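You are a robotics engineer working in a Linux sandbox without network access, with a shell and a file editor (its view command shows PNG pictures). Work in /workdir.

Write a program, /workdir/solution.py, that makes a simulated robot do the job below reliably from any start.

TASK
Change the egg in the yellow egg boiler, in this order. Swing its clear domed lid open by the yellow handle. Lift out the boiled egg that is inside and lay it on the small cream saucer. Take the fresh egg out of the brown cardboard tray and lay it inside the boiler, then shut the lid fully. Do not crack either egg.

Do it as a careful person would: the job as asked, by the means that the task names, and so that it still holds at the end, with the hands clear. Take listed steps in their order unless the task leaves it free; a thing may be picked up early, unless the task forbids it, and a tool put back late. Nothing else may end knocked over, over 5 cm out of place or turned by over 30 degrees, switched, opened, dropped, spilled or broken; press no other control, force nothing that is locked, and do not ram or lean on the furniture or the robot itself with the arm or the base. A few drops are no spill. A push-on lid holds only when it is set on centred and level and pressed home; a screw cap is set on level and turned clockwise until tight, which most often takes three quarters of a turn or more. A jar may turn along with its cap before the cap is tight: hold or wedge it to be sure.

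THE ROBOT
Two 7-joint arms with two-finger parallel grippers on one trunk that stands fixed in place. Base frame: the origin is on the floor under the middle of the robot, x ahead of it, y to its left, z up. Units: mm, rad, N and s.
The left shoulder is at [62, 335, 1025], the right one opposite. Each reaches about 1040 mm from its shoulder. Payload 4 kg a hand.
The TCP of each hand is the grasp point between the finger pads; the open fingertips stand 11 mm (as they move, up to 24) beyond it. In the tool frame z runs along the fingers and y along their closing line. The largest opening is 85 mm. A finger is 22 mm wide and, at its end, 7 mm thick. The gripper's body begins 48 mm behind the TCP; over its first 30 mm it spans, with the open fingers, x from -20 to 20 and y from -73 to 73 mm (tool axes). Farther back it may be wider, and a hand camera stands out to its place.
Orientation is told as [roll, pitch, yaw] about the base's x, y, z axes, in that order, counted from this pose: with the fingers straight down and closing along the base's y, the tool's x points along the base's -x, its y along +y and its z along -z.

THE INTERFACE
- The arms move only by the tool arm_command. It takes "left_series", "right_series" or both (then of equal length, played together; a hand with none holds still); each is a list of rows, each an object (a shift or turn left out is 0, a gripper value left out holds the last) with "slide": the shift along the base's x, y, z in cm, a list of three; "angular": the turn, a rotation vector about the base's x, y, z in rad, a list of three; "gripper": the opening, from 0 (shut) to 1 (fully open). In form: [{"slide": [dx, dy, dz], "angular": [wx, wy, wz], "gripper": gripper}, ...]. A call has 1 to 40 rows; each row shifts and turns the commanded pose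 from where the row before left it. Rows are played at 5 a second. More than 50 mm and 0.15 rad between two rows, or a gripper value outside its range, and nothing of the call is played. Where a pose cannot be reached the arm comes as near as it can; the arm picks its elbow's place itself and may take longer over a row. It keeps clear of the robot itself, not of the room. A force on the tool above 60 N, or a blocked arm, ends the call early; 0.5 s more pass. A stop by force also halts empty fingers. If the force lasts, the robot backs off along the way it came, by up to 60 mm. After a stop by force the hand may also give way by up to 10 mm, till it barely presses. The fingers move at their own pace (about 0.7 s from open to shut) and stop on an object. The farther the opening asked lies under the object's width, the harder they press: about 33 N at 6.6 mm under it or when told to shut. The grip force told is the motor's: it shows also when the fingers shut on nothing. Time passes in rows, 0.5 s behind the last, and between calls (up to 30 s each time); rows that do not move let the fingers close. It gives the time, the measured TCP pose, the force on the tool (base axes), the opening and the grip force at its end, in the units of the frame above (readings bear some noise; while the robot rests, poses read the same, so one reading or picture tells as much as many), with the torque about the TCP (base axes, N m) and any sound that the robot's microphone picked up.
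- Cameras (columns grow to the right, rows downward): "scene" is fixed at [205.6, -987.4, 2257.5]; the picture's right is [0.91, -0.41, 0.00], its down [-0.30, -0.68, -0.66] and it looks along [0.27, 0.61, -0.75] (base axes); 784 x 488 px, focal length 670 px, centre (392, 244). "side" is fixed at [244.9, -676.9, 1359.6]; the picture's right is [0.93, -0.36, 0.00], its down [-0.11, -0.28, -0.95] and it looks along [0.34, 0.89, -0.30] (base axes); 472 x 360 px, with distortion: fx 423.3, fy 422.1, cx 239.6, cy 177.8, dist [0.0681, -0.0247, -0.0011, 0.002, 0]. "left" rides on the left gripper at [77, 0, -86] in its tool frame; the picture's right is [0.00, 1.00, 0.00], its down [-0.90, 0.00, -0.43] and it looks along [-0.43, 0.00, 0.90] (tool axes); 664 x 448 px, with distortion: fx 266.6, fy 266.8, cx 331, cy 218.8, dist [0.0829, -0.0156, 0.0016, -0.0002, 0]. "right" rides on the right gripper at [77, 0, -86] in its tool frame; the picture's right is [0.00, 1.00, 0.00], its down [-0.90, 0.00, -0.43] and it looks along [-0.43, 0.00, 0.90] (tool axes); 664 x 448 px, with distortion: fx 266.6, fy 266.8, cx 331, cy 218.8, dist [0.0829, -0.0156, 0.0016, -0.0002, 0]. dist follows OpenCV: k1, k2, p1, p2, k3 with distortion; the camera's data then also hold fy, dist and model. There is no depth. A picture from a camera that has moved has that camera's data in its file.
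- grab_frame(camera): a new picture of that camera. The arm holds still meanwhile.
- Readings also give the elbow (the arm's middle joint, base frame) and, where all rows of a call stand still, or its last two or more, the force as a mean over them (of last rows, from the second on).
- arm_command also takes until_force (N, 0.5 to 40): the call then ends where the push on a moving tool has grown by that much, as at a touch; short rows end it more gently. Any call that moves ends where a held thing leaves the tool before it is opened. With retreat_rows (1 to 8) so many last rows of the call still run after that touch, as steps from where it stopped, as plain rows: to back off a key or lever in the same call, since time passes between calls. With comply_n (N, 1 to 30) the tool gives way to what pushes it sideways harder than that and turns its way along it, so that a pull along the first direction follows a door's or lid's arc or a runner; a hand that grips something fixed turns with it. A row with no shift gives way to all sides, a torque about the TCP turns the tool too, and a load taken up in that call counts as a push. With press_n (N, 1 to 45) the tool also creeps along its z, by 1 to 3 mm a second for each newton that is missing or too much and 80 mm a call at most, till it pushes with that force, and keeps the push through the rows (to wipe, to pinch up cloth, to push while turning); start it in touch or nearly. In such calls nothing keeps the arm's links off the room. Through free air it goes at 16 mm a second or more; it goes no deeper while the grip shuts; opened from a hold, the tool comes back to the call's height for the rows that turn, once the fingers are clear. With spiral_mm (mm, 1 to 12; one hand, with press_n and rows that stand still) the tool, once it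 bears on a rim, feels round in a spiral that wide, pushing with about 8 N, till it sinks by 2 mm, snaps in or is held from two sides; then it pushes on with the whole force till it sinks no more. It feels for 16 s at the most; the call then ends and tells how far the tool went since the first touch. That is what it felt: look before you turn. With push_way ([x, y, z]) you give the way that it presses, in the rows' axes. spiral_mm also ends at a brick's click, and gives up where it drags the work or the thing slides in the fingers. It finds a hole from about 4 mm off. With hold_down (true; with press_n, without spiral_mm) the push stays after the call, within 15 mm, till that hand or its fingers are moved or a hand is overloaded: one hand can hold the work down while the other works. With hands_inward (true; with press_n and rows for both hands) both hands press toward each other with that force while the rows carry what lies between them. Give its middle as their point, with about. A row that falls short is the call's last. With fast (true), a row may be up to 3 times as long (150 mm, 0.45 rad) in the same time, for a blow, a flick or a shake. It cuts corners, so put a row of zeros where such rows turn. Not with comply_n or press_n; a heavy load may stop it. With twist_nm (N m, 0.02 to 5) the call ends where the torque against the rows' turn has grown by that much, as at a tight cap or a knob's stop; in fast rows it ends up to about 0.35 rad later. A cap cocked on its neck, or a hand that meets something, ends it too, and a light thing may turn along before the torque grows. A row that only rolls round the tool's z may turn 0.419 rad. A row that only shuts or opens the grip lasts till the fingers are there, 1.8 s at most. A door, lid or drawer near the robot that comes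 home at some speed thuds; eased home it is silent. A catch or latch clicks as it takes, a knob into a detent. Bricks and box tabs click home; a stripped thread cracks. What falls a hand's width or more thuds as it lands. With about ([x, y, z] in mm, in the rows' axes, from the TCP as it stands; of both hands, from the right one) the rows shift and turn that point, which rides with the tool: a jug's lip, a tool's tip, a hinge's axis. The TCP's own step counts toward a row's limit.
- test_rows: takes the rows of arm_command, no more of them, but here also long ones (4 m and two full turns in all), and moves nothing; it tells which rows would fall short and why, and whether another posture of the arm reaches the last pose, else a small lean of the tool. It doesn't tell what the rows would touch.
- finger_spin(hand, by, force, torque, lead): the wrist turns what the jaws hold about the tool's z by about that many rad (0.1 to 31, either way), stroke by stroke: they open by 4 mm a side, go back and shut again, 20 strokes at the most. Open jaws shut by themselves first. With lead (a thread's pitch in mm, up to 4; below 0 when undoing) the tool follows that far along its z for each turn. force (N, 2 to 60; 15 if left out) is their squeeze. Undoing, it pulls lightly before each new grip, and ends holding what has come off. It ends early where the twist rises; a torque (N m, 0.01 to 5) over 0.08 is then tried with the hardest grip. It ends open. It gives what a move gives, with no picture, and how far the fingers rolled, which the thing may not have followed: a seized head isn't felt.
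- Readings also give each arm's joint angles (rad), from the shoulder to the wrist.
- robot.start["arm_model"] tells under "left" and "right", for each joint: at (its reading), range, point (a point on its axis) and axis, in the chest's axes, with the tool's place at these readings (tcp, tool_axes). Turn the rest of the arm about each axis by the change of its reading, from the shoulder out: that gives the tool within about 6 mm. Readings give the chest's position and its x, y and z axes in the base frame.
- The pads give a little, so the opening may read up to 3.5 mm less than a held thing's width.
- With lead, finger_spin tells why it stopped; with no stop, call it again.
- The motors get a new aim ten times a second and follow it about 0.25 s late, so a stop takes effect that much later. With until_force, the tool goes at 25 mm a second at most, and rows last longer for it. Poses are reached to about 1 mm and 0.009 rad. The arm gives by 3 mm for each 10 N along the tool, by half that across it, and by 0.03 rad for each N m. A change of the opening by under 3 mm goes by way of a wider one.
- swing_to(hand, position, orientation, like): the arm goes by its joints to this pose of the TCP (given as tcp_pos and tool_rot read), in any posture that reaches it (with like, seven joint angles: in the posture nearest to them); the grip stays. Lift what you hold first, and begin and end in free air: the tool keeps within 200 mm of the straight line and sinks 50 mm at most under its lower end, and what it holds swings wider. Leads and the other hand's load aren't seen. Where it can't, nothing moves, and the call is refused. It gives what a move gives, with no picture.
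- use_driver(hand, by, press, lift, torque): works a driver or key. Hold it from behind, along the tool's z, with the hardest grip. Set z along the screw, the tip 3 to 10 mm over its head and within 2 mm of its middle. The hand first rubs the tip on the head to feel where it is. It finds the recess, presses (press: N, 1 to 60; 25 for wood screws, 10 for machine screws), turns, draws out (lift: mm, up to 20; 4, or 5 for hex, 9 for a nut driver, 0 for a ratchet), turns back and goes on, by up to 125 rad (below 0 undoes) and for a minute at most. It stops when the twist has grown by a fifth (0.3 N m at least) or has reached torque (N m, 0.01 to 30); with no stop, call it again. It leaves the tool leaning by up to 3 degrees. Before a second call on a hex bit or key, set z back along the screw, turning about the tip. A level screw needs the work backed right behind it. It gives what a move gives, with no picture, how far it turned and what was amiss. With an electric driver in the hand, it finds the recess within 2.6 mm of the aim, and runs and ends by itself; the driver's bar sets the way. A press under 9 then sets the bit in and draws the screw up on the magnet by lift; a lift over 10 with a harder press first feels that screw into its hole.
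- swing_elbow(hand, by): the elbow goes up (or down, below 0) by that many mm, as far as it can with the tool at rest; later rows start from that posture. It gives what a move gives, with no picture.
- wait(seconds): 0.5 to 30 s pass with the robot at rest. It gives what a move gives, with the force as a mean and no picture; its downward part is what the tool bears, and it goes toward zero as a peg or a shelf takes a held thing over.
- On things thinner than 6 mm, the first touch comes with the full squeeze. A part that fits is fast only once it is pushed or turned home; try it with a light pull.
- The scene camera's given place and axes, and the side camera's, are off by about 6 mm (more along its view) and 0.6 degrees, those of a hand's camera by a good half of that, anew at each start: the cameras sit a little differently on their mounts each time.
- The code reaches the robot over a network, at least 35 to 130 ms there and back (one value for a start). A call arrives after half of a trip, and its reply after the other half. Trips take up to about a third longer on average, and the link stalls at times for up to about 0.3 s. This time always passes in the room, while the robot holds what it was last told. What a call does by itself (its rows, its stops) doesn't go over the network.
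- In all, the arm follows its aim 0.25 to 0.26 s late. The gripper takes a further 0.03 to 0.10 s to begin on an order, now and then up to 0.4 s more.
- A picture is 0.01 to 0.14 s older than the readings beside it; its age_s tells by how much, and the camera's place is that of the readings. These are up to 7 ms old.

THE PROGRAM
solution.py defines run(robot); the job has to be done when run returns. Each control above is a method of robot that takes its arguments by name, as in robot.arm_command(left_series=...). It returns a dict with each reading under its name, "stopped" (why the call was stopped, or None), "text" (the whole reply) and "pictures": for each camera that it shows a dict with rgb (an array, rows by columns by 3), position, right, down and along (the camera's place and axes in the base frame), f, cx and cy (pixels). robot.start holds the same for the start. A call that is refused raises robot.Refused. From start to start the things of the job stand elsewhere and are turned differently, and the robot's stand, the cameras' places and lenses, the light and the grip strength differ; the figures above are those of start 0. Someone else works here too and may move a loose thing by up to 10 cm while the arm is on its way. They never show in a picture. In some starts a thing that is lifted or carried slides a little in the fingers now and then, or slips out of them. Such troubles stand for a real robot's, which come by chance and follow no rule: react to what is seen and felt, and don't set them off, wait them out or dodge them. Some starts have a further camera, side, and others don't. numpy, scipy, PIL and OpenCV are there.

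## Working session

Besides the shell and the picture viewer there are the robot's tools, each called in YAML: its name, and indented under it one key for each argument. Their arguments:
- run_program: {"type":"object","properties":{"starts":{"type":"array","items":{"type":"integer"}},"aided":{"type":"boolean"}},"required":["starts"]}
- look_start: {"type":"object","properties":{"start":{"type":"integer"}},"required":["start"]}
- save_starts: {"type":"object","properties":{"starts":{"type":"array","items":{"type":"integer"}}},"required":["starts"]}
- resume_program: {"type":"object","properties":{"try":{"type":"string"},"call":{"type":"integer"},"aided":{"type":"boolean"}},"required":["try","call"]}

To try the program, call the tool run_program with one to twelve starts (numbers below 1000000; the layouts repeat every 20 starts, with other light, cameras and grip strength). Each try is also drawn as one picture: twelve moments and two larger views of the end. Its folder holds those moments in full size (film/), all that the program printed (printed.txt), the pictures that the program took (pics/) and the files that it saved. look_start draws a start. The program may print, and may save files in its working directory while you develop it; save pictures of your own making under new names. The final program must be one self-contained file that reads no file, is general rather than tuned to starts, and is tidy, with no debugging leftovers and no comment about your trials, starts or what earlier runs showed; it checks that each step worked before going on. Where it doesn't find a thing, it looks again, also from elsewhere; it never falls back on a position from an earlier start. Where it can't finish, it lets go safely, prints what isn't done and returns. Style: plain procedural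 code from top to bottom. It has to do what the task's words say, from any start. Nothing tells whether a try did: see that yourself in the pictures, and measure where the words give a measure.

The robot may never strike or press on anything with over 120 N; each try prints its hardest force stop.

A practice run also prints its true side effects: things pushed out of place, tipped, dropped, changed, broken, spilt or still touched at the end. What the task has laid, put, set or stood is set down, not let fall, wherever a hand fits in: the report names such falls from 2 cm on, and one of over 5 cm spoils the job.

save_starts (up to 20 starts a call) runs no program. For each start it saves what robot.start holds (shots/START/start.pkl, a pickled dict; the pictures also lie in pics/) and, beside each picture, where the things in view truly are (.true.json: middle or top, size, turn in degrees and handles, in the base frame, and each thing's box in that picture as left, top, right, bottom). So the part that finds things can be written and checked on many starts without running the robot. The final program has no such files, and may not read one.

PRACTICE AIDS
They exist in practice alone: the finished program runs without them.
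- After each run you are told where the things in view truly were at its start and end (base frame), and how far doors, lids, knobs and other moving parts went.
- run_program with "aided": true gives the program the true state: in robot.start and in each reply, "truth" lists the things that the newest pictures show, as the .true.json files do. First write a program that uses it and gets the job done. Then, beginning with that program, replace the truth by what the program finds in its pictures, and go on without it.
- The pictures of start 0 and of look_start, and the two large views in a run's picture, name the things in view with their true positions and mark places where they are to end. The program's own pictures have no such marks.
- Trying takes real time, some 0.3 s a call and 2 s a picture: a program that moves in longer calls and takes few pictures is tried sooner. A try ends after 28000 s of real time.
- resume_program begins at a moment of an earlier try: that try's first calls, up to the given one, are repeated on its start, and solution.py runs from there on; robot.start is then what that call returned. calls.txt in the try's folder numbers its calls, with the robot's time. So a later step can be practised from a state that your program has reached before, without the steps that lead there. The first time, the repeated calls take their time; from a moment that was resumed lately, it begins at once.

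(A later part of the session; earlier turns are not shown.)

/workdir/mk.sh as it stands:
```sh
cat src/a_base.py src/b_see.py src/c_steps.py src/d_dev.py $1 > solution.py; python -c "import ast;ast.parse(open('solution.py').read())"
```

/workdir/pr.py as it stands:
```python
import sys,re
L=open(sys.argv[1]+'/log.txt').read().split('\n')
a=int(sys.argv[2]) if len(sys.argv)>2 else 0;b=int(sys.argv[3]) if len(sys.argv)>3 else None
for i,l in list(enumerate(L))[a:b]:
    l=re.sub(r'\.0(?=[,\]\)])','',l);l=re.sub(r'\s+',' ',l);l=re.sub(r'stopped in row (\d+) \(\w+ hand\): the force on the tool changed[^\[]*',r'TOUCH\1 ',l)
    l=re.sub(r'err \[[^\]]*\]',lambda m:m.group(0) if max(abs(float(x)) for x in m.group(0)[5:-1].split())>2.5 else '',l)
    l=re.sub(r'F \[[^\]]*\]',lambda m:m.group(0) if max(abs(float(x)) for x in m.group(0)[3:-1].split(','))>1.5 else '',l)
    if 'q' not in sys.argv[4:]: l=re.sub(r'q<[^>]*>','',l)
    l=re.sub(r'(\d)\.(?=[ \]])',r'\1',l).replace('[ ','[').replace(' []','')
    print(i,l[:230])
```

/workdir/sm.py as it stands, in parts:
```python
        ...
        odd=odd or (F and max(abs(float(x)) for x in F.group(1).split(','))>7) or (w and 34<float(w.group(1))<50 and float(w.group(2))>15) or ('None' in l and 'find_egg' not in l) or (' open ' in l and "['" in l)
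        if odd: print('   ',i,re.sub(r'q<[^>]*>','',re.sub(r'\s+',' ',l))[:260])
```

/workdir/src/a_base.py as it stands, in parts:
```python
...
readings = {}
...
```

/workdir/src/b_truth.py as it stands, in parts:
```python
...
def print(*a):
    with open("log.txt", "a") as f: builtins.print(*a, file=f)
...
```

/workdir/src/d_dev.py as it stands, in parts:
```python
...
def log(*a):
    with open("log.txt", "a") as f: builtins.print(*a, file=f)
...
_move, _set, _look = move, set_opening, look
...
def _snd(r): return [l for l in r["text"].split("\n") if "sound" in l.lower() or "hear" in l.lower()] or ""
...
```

View /workdir/runs/023_start44/film.png

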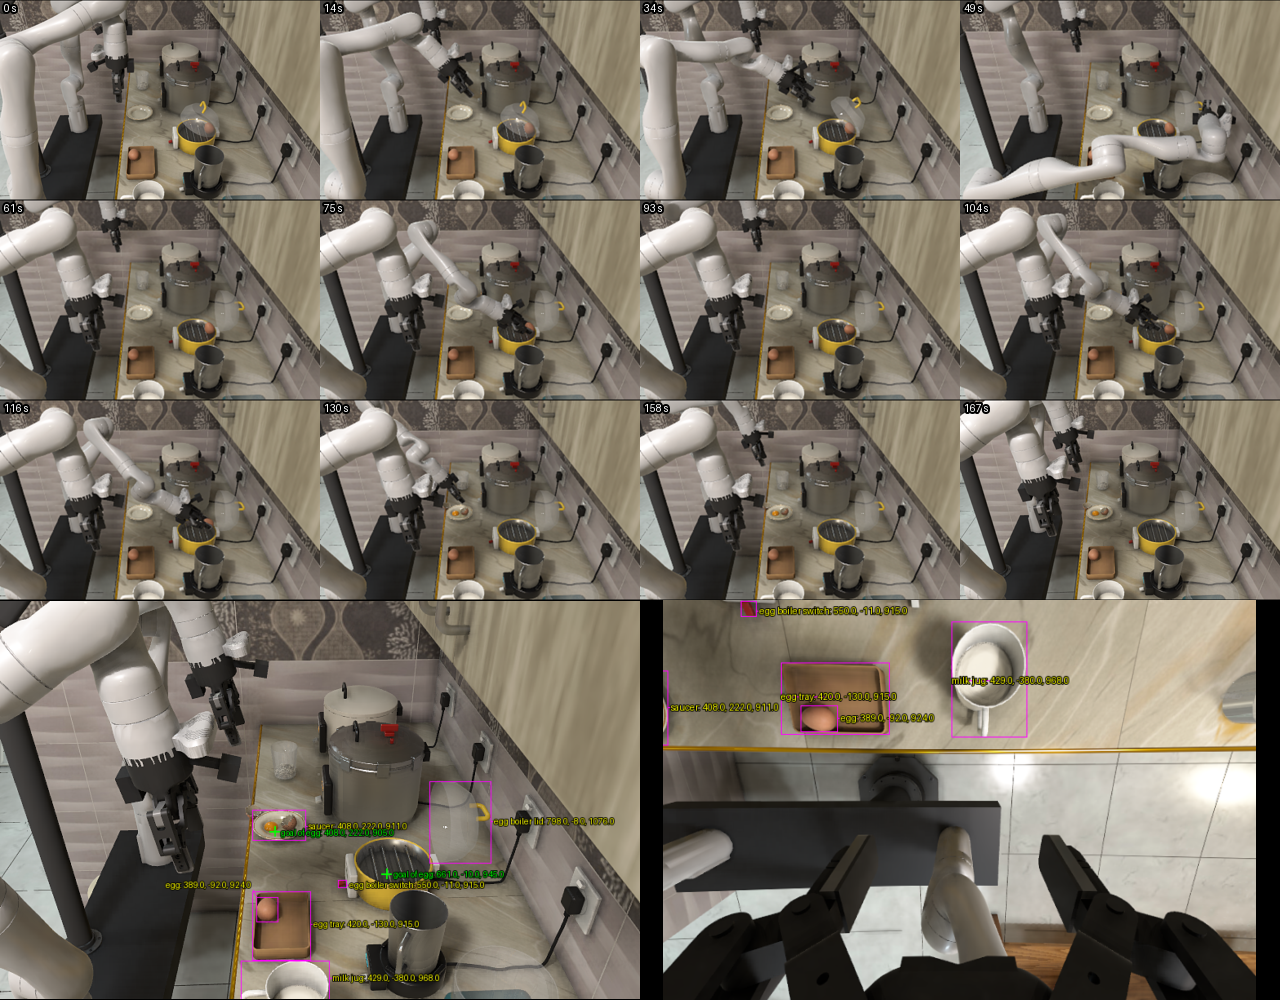

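```bash
cd /workdir; for h in l r; do for d in runs/01[6-9]* runs/02[023]*; do grep -A2 "^$h lay_down.*stopped\|^$h lay_down.*err \[[^]]*\] F.* w 4.* > *$" $d/log.txt | grep "stopped" | sed -E 's/q<[^>]*>//; s/\(.*//' | sed "s|^|${d: -2} |"; done; done; grep -L "^l lay_down.*stopped" runs/01[6-9]*/log.txt runs/02[023]*/log.txt;  grep -L "^r lay_down.*stopped" runs/01[6-9]*/log.txt runs/02[023]*/log.txt; grep -h "^l lay_down.*stopped" runs/023_start33/log.txt
```

```text
21 l lay_down t86 [394. 208. 938.] err [-2.  -0.7  6.8] F [0.1, 0.2, 0.2] w 42.4 8.7  stopped in row 13 
22 l lay_down t91 [426. 308. 940.] err [1.  0.8 9.2] F [0.2, 0.8, 0.9] w 42.4 7.3  stopped in row 11 
23 l lay_down t95 [468. 125. 938.] err [ 0.2 -0.1  7.3] F [-0.1, 0.2, -0.7] w 42.1 10.0  stopped in row 12 
25 l lay_down t94 [460. 125. 937.] err [-0.3 -0.2  6.4] F [0.8, 0.4, 1.3] w 42.4 11.6  stopped in row 13 
26 l lay_down t93 [439. 175. 937.] err [1.1 0.7 6.3] F [-0.3, 0.4, -0.1] w 42.4 10.0  stopped in row 13 
29 l lay_down t92 [397. 256. 940.] err [0.5 0.4 8.7] F [-0.5, -0.7, -0.1] w 41.7 7.9  stopped in row 12 
30 l lay_down t91 [403. 234. 940.] err [0.8 0.3 8.6] F [-0.1, -0.3, 0.6] w 42.2 6.8  stopped in row 12 
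33 l lay_down t126 [429. 213. 939.] err [-0.1 -0.3  8. ] F [0.1, 0.2, 0.4] w 41.0 4.2  stopped in row 13 
34 l lay_down t132 [439. 194. 944.] err [ 0.8  0.1 12.9] F [0.3, 0.5, -0.9] w 41.3 4.5  stopped in row 10 
35 l lay_down t90 [406.  92. 938.] err [0.4 0.7 6.9] F [-0.4, 0.0, -1.5] w 42.0 5.2  stopped in row 13 
36 l lay_down t92 [461. 266. 937.] err [-0.1 -0.5  6.1] F [-0.3, 0.1, -0.2] w 42.5 8.7  stopped in row 13 
37 l lay_down t93 [410.  71. 940.] err [ 0.1 -0.3  9.2] F [0.7, 0.0, 0.3] w 41.8 12.3  stopped in row 12 
38 l lay_down t90 [406. 278. 938.] err [ 0.3 -0.5  6.9] F [0.5, 0.2, 0.2] w 42.2 7.7  stopped in row 12 
39 l lay_down t98 [451. 265. 938.] err [ 0.3 -0.4  7.4] F [0.6, -0.3, 0.5] w 43.0 8.0  stopped in row 13 
40 l lay_down t92 [464. 106. 938.] err [ 1.1 -0.5  6.8] F [0.2, 0.0, 0.5] w 42.2 9.2  stopped in row 13 
41 l lay_down t94 [397. 209. 939.] err [1.2 0.7 7.6] F [-0.2, 0.2, -0.4] w 42.6 5.7  stopped in row 13 
42 l lay_down t93 [427. 309. 936.] err [ 1.1 -0.2  5.1] F [-0.2, -0.6, -0.2] w 41.6 2.8  stopped in row 15 
43 l lay_down t92 [469. 125. 940.] err [ 1.4 -0.9  9.1] F [-0.1, 0.0, 0.7] w 42.7 7.4  stopped in row 12 
33 l lay_down t131 [429. 213. 940.] err [ 0.7 -1.3  9.2] F [0.7, 0.2, -0.8] w 40.7 3.6  stopped in row 13 
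34 l lay_down t136 [439. 194. 940.] err [0.8 0.4 8.9] F [1.0, 0.6, 0.5] w 40.6 10.5  stopped in row 11 
47 l lay_down t134 [425. 108. 940.] err [-0.9 -0.   9.5] F [-0.4, 0.8, 0.0] w 40.6 7.6  stopped in row 12 
21 r lay_down t142 [659. -12. 993.] err [-0.3 -0.8  7.1] F [-1.2, -0.7, 0.6] w 41.1 8.7  stopped in row 13 
22 r lay_down t155 [658.  40. 994.] err [1.4 0.1 8.2] F [-0.4, -1.2, 0.3] w 42.2 5.4  stopped in row 13 
23 r lay_down t161 [656.  38. 994.] err [ 0.6 -1.2  8.4] F [-0.3, -0.2, 0.4] w 41.2 12.5  stopped in row 12 
25 r lay_down t160 [709. -13. 994.] err [ 0.6 -0.3  8.8] F [-0.7, 0.7, 0.4] w 41.1 9.3  stopped in row 13 
26 r lay_down t158 [656. -11. 995.] err [-0.2 -0.1  9.1] F [-0.8, -0.4, -1.0] w 41.4 7.9  stopped in row 13 
29 r lay_down t156 [658. -10. 993.] err [-0.5 -0.6  7.6] F [-0.3, -0.2, -0.3] w 41.0 18.8  stopped in row 12 
30 r lay_down t153 [656. -11. 994.] err [-1.1  0.6  7.8] F [0.2, 1.3, 0.0] w 41.7 15.0  stopped in row 13 
35 r lay_down t159 [658. -11. 994.] err [ 0.3 -0.2  8. ] F [-0.7, -0.6, 0.0] w 42.1 7.5  stopped in row 13 
36 r lay_down t161 [707.  -9. 994.] err [1.  0.5 8.3] F [-0.8, 1.1, -0.3] w 40.7 9.1  stopped in row 12 
37 r lay_down t159 [660.  -9. 995.] err [0.4 0.1 9.4] F [-0.8, -0.7, -0.2] w 41.7 6.7  stopped in row 11 
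38 r lay_down t158 [659.  -9. 995.] err [0.2 0.2 8.9] F [-1.4, -1.0, 0.6] w 41.2 5.3  stopped in row 12 
39 r lay_down t180 [710. -12. 994.] err [ 2.  -0.9  8.2] F [0.9, -0.7, 0.0] w 42.3 6.1  stopped in row 13 
40 r lay_down t174 [707.  -8. 993.] err [-0.2  1.5  7.4] F [0.2, 0.5, 0.1] w 41.3 6.7  stopped in row 14 
41 r lay_down t177 [658.  -9. 994.] err [0.4 0.3 8.5] F [-0.9, 0.3, 0.0] w 41.8 7.2  stopped in row 12 
42 r lay_down t174 [658.  40. 996.] err [0.7 0.1 9.8] F [0.2, -0.6, 0.9] w 40.4 4.2  stopped in row 11 
43 r lay_down t164 [658.  40. 994.] err [-1.2  0.1  7.9] F [-1.0, -0.1, 0.2] w 40.6 8.3  stopped in row 13 
33 r lay_down t264 [658. -61. 993.] err [ 0.1 -0.5  7.2] F [-0.6, -0.5, 0.5] w 41.0 4.2  stopped in row 12 
34 r lay_down t278 [708. -10. 996.] err [ 0.1  0.2 10.7] F [-0.1, -0.7, -0.9] w 43.7 6.9  stopped in row 12 
47 r lay_down t275 [658.  40. 994.] err [0.3 1.1 7.8] F [-0.2, -0.7, 0.3] w 41.2 7.4  stopped in row 12 
runs/018_start31/log.txt
runs/018_start32/log.txt
runs/023_start44/log.txt
runs/018_start31/log.txt
runs/018_start32/log.txt
runs/019_start33/log.txt
runs/019_start34/log.txt
runs/023_start44/log.txt
l lay_down t131 [429. 213. 940.] err [ 0.7 -1.3  9.2] F [0.7, 0.2, -0.8] w 40.7 3.6 q<0.2 0.2 -0.5 2.3 1.1 0.7 1.2 elb [ 135.  320. 1440.] > stopped in row 13 (left hand): the force on the tool changed by as much as was asked; the commanded pose now lies on the row's line, as far along as t 
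```

```bash
cd /workdir; python pr.py runs/020_start38 100 118; sed -n 70,88p runs/020_start38/calls.txt; cat > tmp/g.py <<'E'
import re,glob,numpy as np
for d in sorted(glob.glob('runs/01[67]*')+glob.glob('runs/02[023]*')):
    L=open(d+'/log.txt').read().split('\n');out=[];cur=[]
    for l in L:
        m=re.match(r'([lr]) (\w+) (\S+).* w ([\d.]+) ([\d.]+)',l)
        if not m: continue
        w,f=float(m[4]),float(m[5])
        if 34<w<52 and f>0.4: cur.append(('%s:'%m[3] if m[2]=='open' else '')+'%.0f'%f)
        elif cur: out.append(' '.join(cur));cur=[]
    print(d[-2:],' | '.join(out))
E
python tmp/g.py
```

```text
100  LOOK 15 pick_from_above [(88.8, 661, -11)] [[397, 278, 924], [418, -122, 924]] [[404, 277]] [[420, -130]]
101  find_egg [418.7 -120.8 923.3] [0.3 10 -0.3] [0.91, 1]
102  find_tray [421.7 -126.1] 90.0 [0.85]
103 r grip_egg t140 [418 -121 975]   w 59.4 0.0  
104 r grip_egg t143 [419 -120 936]   w 59.4 0.0  
105 r open 46.0  w 45.7 0.0 
106 r open 42.9  w 42.8 0.1 
107 r open 39.8  w 41.2 5.4 
108 r pick_from_above t149 [419 -120 970]   w 41.2 5.3  
109 r lay_on_rack t151 [524 -27 1029]   w 41.2 5.1  
110  LOOK 16 lay_on_rack [(88.8, 661, -11)] [[397, 278, 924], [527, -29, 1017]] [[404, 277]] [[420, -130]]
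111  find_pot [662 -9] [0.76, 1]
112 r lay_on_rack t153 [643 -9 1028]   w 41.2 5.4  
113  LOOK 17 lay_on_rack [(88.8, 661, -11)] [[397, 278, 924], [647, -11, 1016]] [[420, -130]]
114  find_pot [662.7 -9 ] [0.58, 0.75]
115 r lay_down t155 [660 -9 1014]   w 41.2 5.4  
116 r lay_down t158 [659 -9 995] err [0.2 0.2 8.9]  w 41.2 5.3  TOUCH12 
117 r open 47.2  w 47.3 0.0 
70 136.6 s arm_command
71 138.2 s arm_command
72 138.3 s grab_frame
73 140.2 s arm_command
74 142.8 s arm_command
75 144.2 s arm_command
76 145.4 s arm_command
77 146.7 s arm_command
78 148.7 s arm_command
79 150.9 s arm_command
80 151.0 s grab_frame
81 153.1 s arm_command
82 153.2 s grab_frame
83 154.7 s arm_command
84 157.7 s arm_command
85 159.1 s arm_command
86 160.5 s arm_command
87 162.3 s arm_command
88 164.3 s arm_command
21 41.1:4 39.3:9 8 8 9 8 9 9 9 | 42.9:1 39.8:6 7 | 39.8:2 38.0:9 9 8 9 8 9 9
22 39.9:7 7 7 7 7 7 7 7 48.4:1 | 39.8:3 38.0:15 15 | 39.8:6 6 6 6 6 7 5
23 40.2:10 10 10 10 10 10 10 10 | 42.9:0 39.8:8 7 | 42.9:0 39.8:4 38.0:12 12 12 12 12 12 12
25 40.4:5 38.6:11 10 11 11 11 11 11 12 | 39.8:5 38.0:12 12 | 39.8:4 38.0:9 9 9 9 10 9 9
26 39.9:5 38.1:10 10 10 10 10 10 10 10 | 39.8:5 38.0:11 10 | 39.8:4 38.0:8 8 8 8 8 8 8
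29 43.3:0 40.2:11 11 9 8 8 8 8 8 | 39.8:7 8 | 39.8:5 38.0:19 18 18 19 18 18 19
30 43.3:1 40.2:8 7 7 8 7 8 7 7 | 39.8:6 6 | 39.8:5 38.0:14 14 14 14 14 13 15
35 40.0:8 8 8 7 6 5 | 39.8:5 6 | 39.8:7 8 7 7 7 8
36 40.1:9 10 10 9 9 9 | 39.8:6 5 | 39.8:4 38.4:10 9 10 10 9 9
37 43.1:1 40.0:12 12 12 13 12 12 | 46.0:1 | 39.8:9 10 | 39.8:7 7 7 6 7 7
38 40.1:8 8 8 8 8 8 | 42.9:1 41.5:1 40.1:7 7 | 39.8:5 5 5 5 5 5
39 46.4:0 43.3:1 40.2:8 8 8 7 8 8 8 8 | 39.8:3 38.4:8 8 | 39.8:6 6 6 6 6 6
40 40.0:9 9 9 10 9 9 9 | 39.8:7 7 | 39.8:6 6 6 6 7 7
41 40.4:5 5 5 6 6 5 6 | 39.8:6 5 | 39.8:8 8 8 8 8 7
42 40.1:6 6 6 4 4 4 3 | 39.8:6 6 | 39.8:5 5 4 4 4 4
43 40.3:7 7 7 7 8 8 7 | 39.8:7 7 | 39.8:4 38.4:10 9 8 9 9 9 8
33 40.2:7 7 6 6 | 39.8:5 5 4 5 4 | 39.8:12 12 | 39.8:9 8 | 39.8:7 7 7 | 39.8:5 5 5 5 4 4 4
34 40.3:7 7 7 7 | 39.8:4 38.4:10 10 11 10 10 | 39.8:5 5 | 39.8:4 38.4:11 10 | 39.8:3 38.4:11 10 11 | 42.9:2 41.5:7 7 7 7 7 7 7
44 43.6:1 40.5:5 5 | 43.7:4 42.3:7 7 7 8 7
47 40.4:6 6 6 5 | 39.8:4 38.4:8 8 8 8 8 | 46.0:1 | 39.8:5 6 | 39.8:3 38.4:8 8 | 42.9:1 39.8:4 38.4:8 8 8 | 39.8:4 38.4:8 9 8 8 8 8 7
```

```bash
cd /workdir; cat > tmp/x.py <<'E'

def run(robot):
    readings.update(robot.start)
    for o in (38.4,37,36,35,34,33,31,28,0):
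        _set(robot,"right",o); r=robot.wait(seconds=1.0)
        print(o,r["right_width"],r["right_gripper_force"],_snd(readings),_snd(r))
E
sh mk.sh tmp/x.py
```

```text
(no output)
```

resume_program:
  try: "020_start38"
  call: 77
  aided: true

```text
start 38: the program ran to its end; ended at 172 s after 18 calls; force stops 0; side effects: egg is still touched; picture: runs/024_start38/film.png
truly, at the start (base frame, mm): egg boiler lid middle [683.0, -10.0, 1058.0], turned to 22.7 degrees (shut 0.0, open 100.0); egg middle [715.0, -8.0, 984.0], turned 85.0 degrees; saucer top [404.0, 277.0, 905.0], turned -43.0 degrees; egg middle [389.0, -92.0, 924.0], turned -20.0 degrees; egg boiler top [660.0, -10.0, 945.0], turned -90.0 degrees; egg tray middle [420.0, -130.0, 915.0], turned 90.0 degrees; saucer middle [404.0, 277.0, 911.0], turned -43.0 degrees; pressure cooker switch middle [513.0, 310.0, 935.0], turned to -0.0 degrees (shut 0.0, open 40.0); pressure cooker lid middle [659.0, 310.0, 1105.0], turned to -0.0 degrees (shut 0.0, open 98.0); egg boiler switch middle [549.0, -10.0, 915.0], turned to -0.0 degrees (shut 0.0, open 40.0); pressure cooker lock middle [690.0, 310.0, 1136.0], turned to 0.0 degrees (shut 0.0, open 90.0); milk jug middle [429.0, -380.0, 968.0], turned -180.0 degrees; frother jug middle [650.0, -268.0, 1000.0], turned -120.0 degrees; milk frother switch middle [569.0, -272.0, 915.0], turned to -0.0 degrees (shut 0.0, open 40.0); egg boiler middle [659.0, -10.0, 938.0], turned -90.0 degrees; pressure cooker middle [659.0, 310.0, 995.0], turned -90.0 degrees
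truly, at the end (base frame, mm): egg boiler lid middle [798.0, -12.0, 1076.0], turned to 88.8 degrees (shut 0.0, open 100.0); egg middle [397.0, 278.0, 924.0], turned -80.0 degrees; saucer top [404.0, 277.0, 905.0], turned -43.0 degrees; egg middle [419.0, -122.0, 924.0], turned -10.0 degrees; egg boiler top [661.0, -10.0, 945.0], turned -91.0 degrees; egg tray middle [420.0, -130.0, 915.0], turned 90.0 degrees; egg boiler switch middle [551.0, -9.0, 915.0], turned to -0.0 degrees (shut 0.0, open 40.0); milk frother switch middle [569.0, -272.0, 915.0], turned to -0.0 degrees (shut 0.0, open 40.0); egg boiler middle [660.0, -10.0, 938.0], turned -91.0 degrees; milk jug middle [429.0, -380.0, 968.0], turned -180.0 degrees; milk frother middle [651.0, -250.0, 924.0], turned -90.0 degrees; frother jug middle [650.0, -268.0, 1000.0], turned -120.0 degrees; utensil top drawer middle [550.0, -302.0, 694.0], slid to 0.0 (shut 0.0, open 380.0); saucer middle [404.0, 277.0, 911.0], turned -43.0 degrees; rice cup middle [420.0, 510.0, 948.0], turned 90.0 degrees; pressure cooker switch middle [513.0, 310.0, 935.0], turned to -0.0 degrees (shut 0.0, open 40.0)
truly, parts that move: egg boiler lid turns from 0 (shut) to 100 (open) degrees: 22.7 at the start, 22.4 to 88.8 on the way, 88.8 at the end; pressure cooker switch turns from 0 (shut) to 40 (open) degrees: -0 at the start, -0 to -0 on the way, -0 at the end; pressure cooker lid turns from 0 (shut) to 98 (open) degrees: -0 at the start, -0 to -0 on the way, -0 at the end; egg boiler switch turns from 0 (shut) to 40 (open) degrees: -0 at the start, -0 to -0 on the way, -0 at the end; pressure cooker lock turns from 0 (shut) to 90 (open) degrees: 0 at the start, 0 to 0 on the way, 0 at the end; milk frother switch turns from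 0 (shut) to 40 (open) degrees: -0 at the start, -0 to -0 on the way, -0 at the end; egg boiler socket switch turns from 0 (shut) to 40 (open) degrees: 40 at the start, 40 to 40 on the way, 40 at the end; coffee grinder switch turns from 0 (shut) to 40 (open) degrees: -0 at the start, -0 to -0 on the way, -0 at the end
38.4 41.3 11.5  
37 41.3 18.9  
36 41.3 24.3  
35 41.3 23.6  
34 41.3 32.1  
33 41.3 40.1  
31 41.3 39.8  
28 41.3 40.3  
0 41.3 40.8
```

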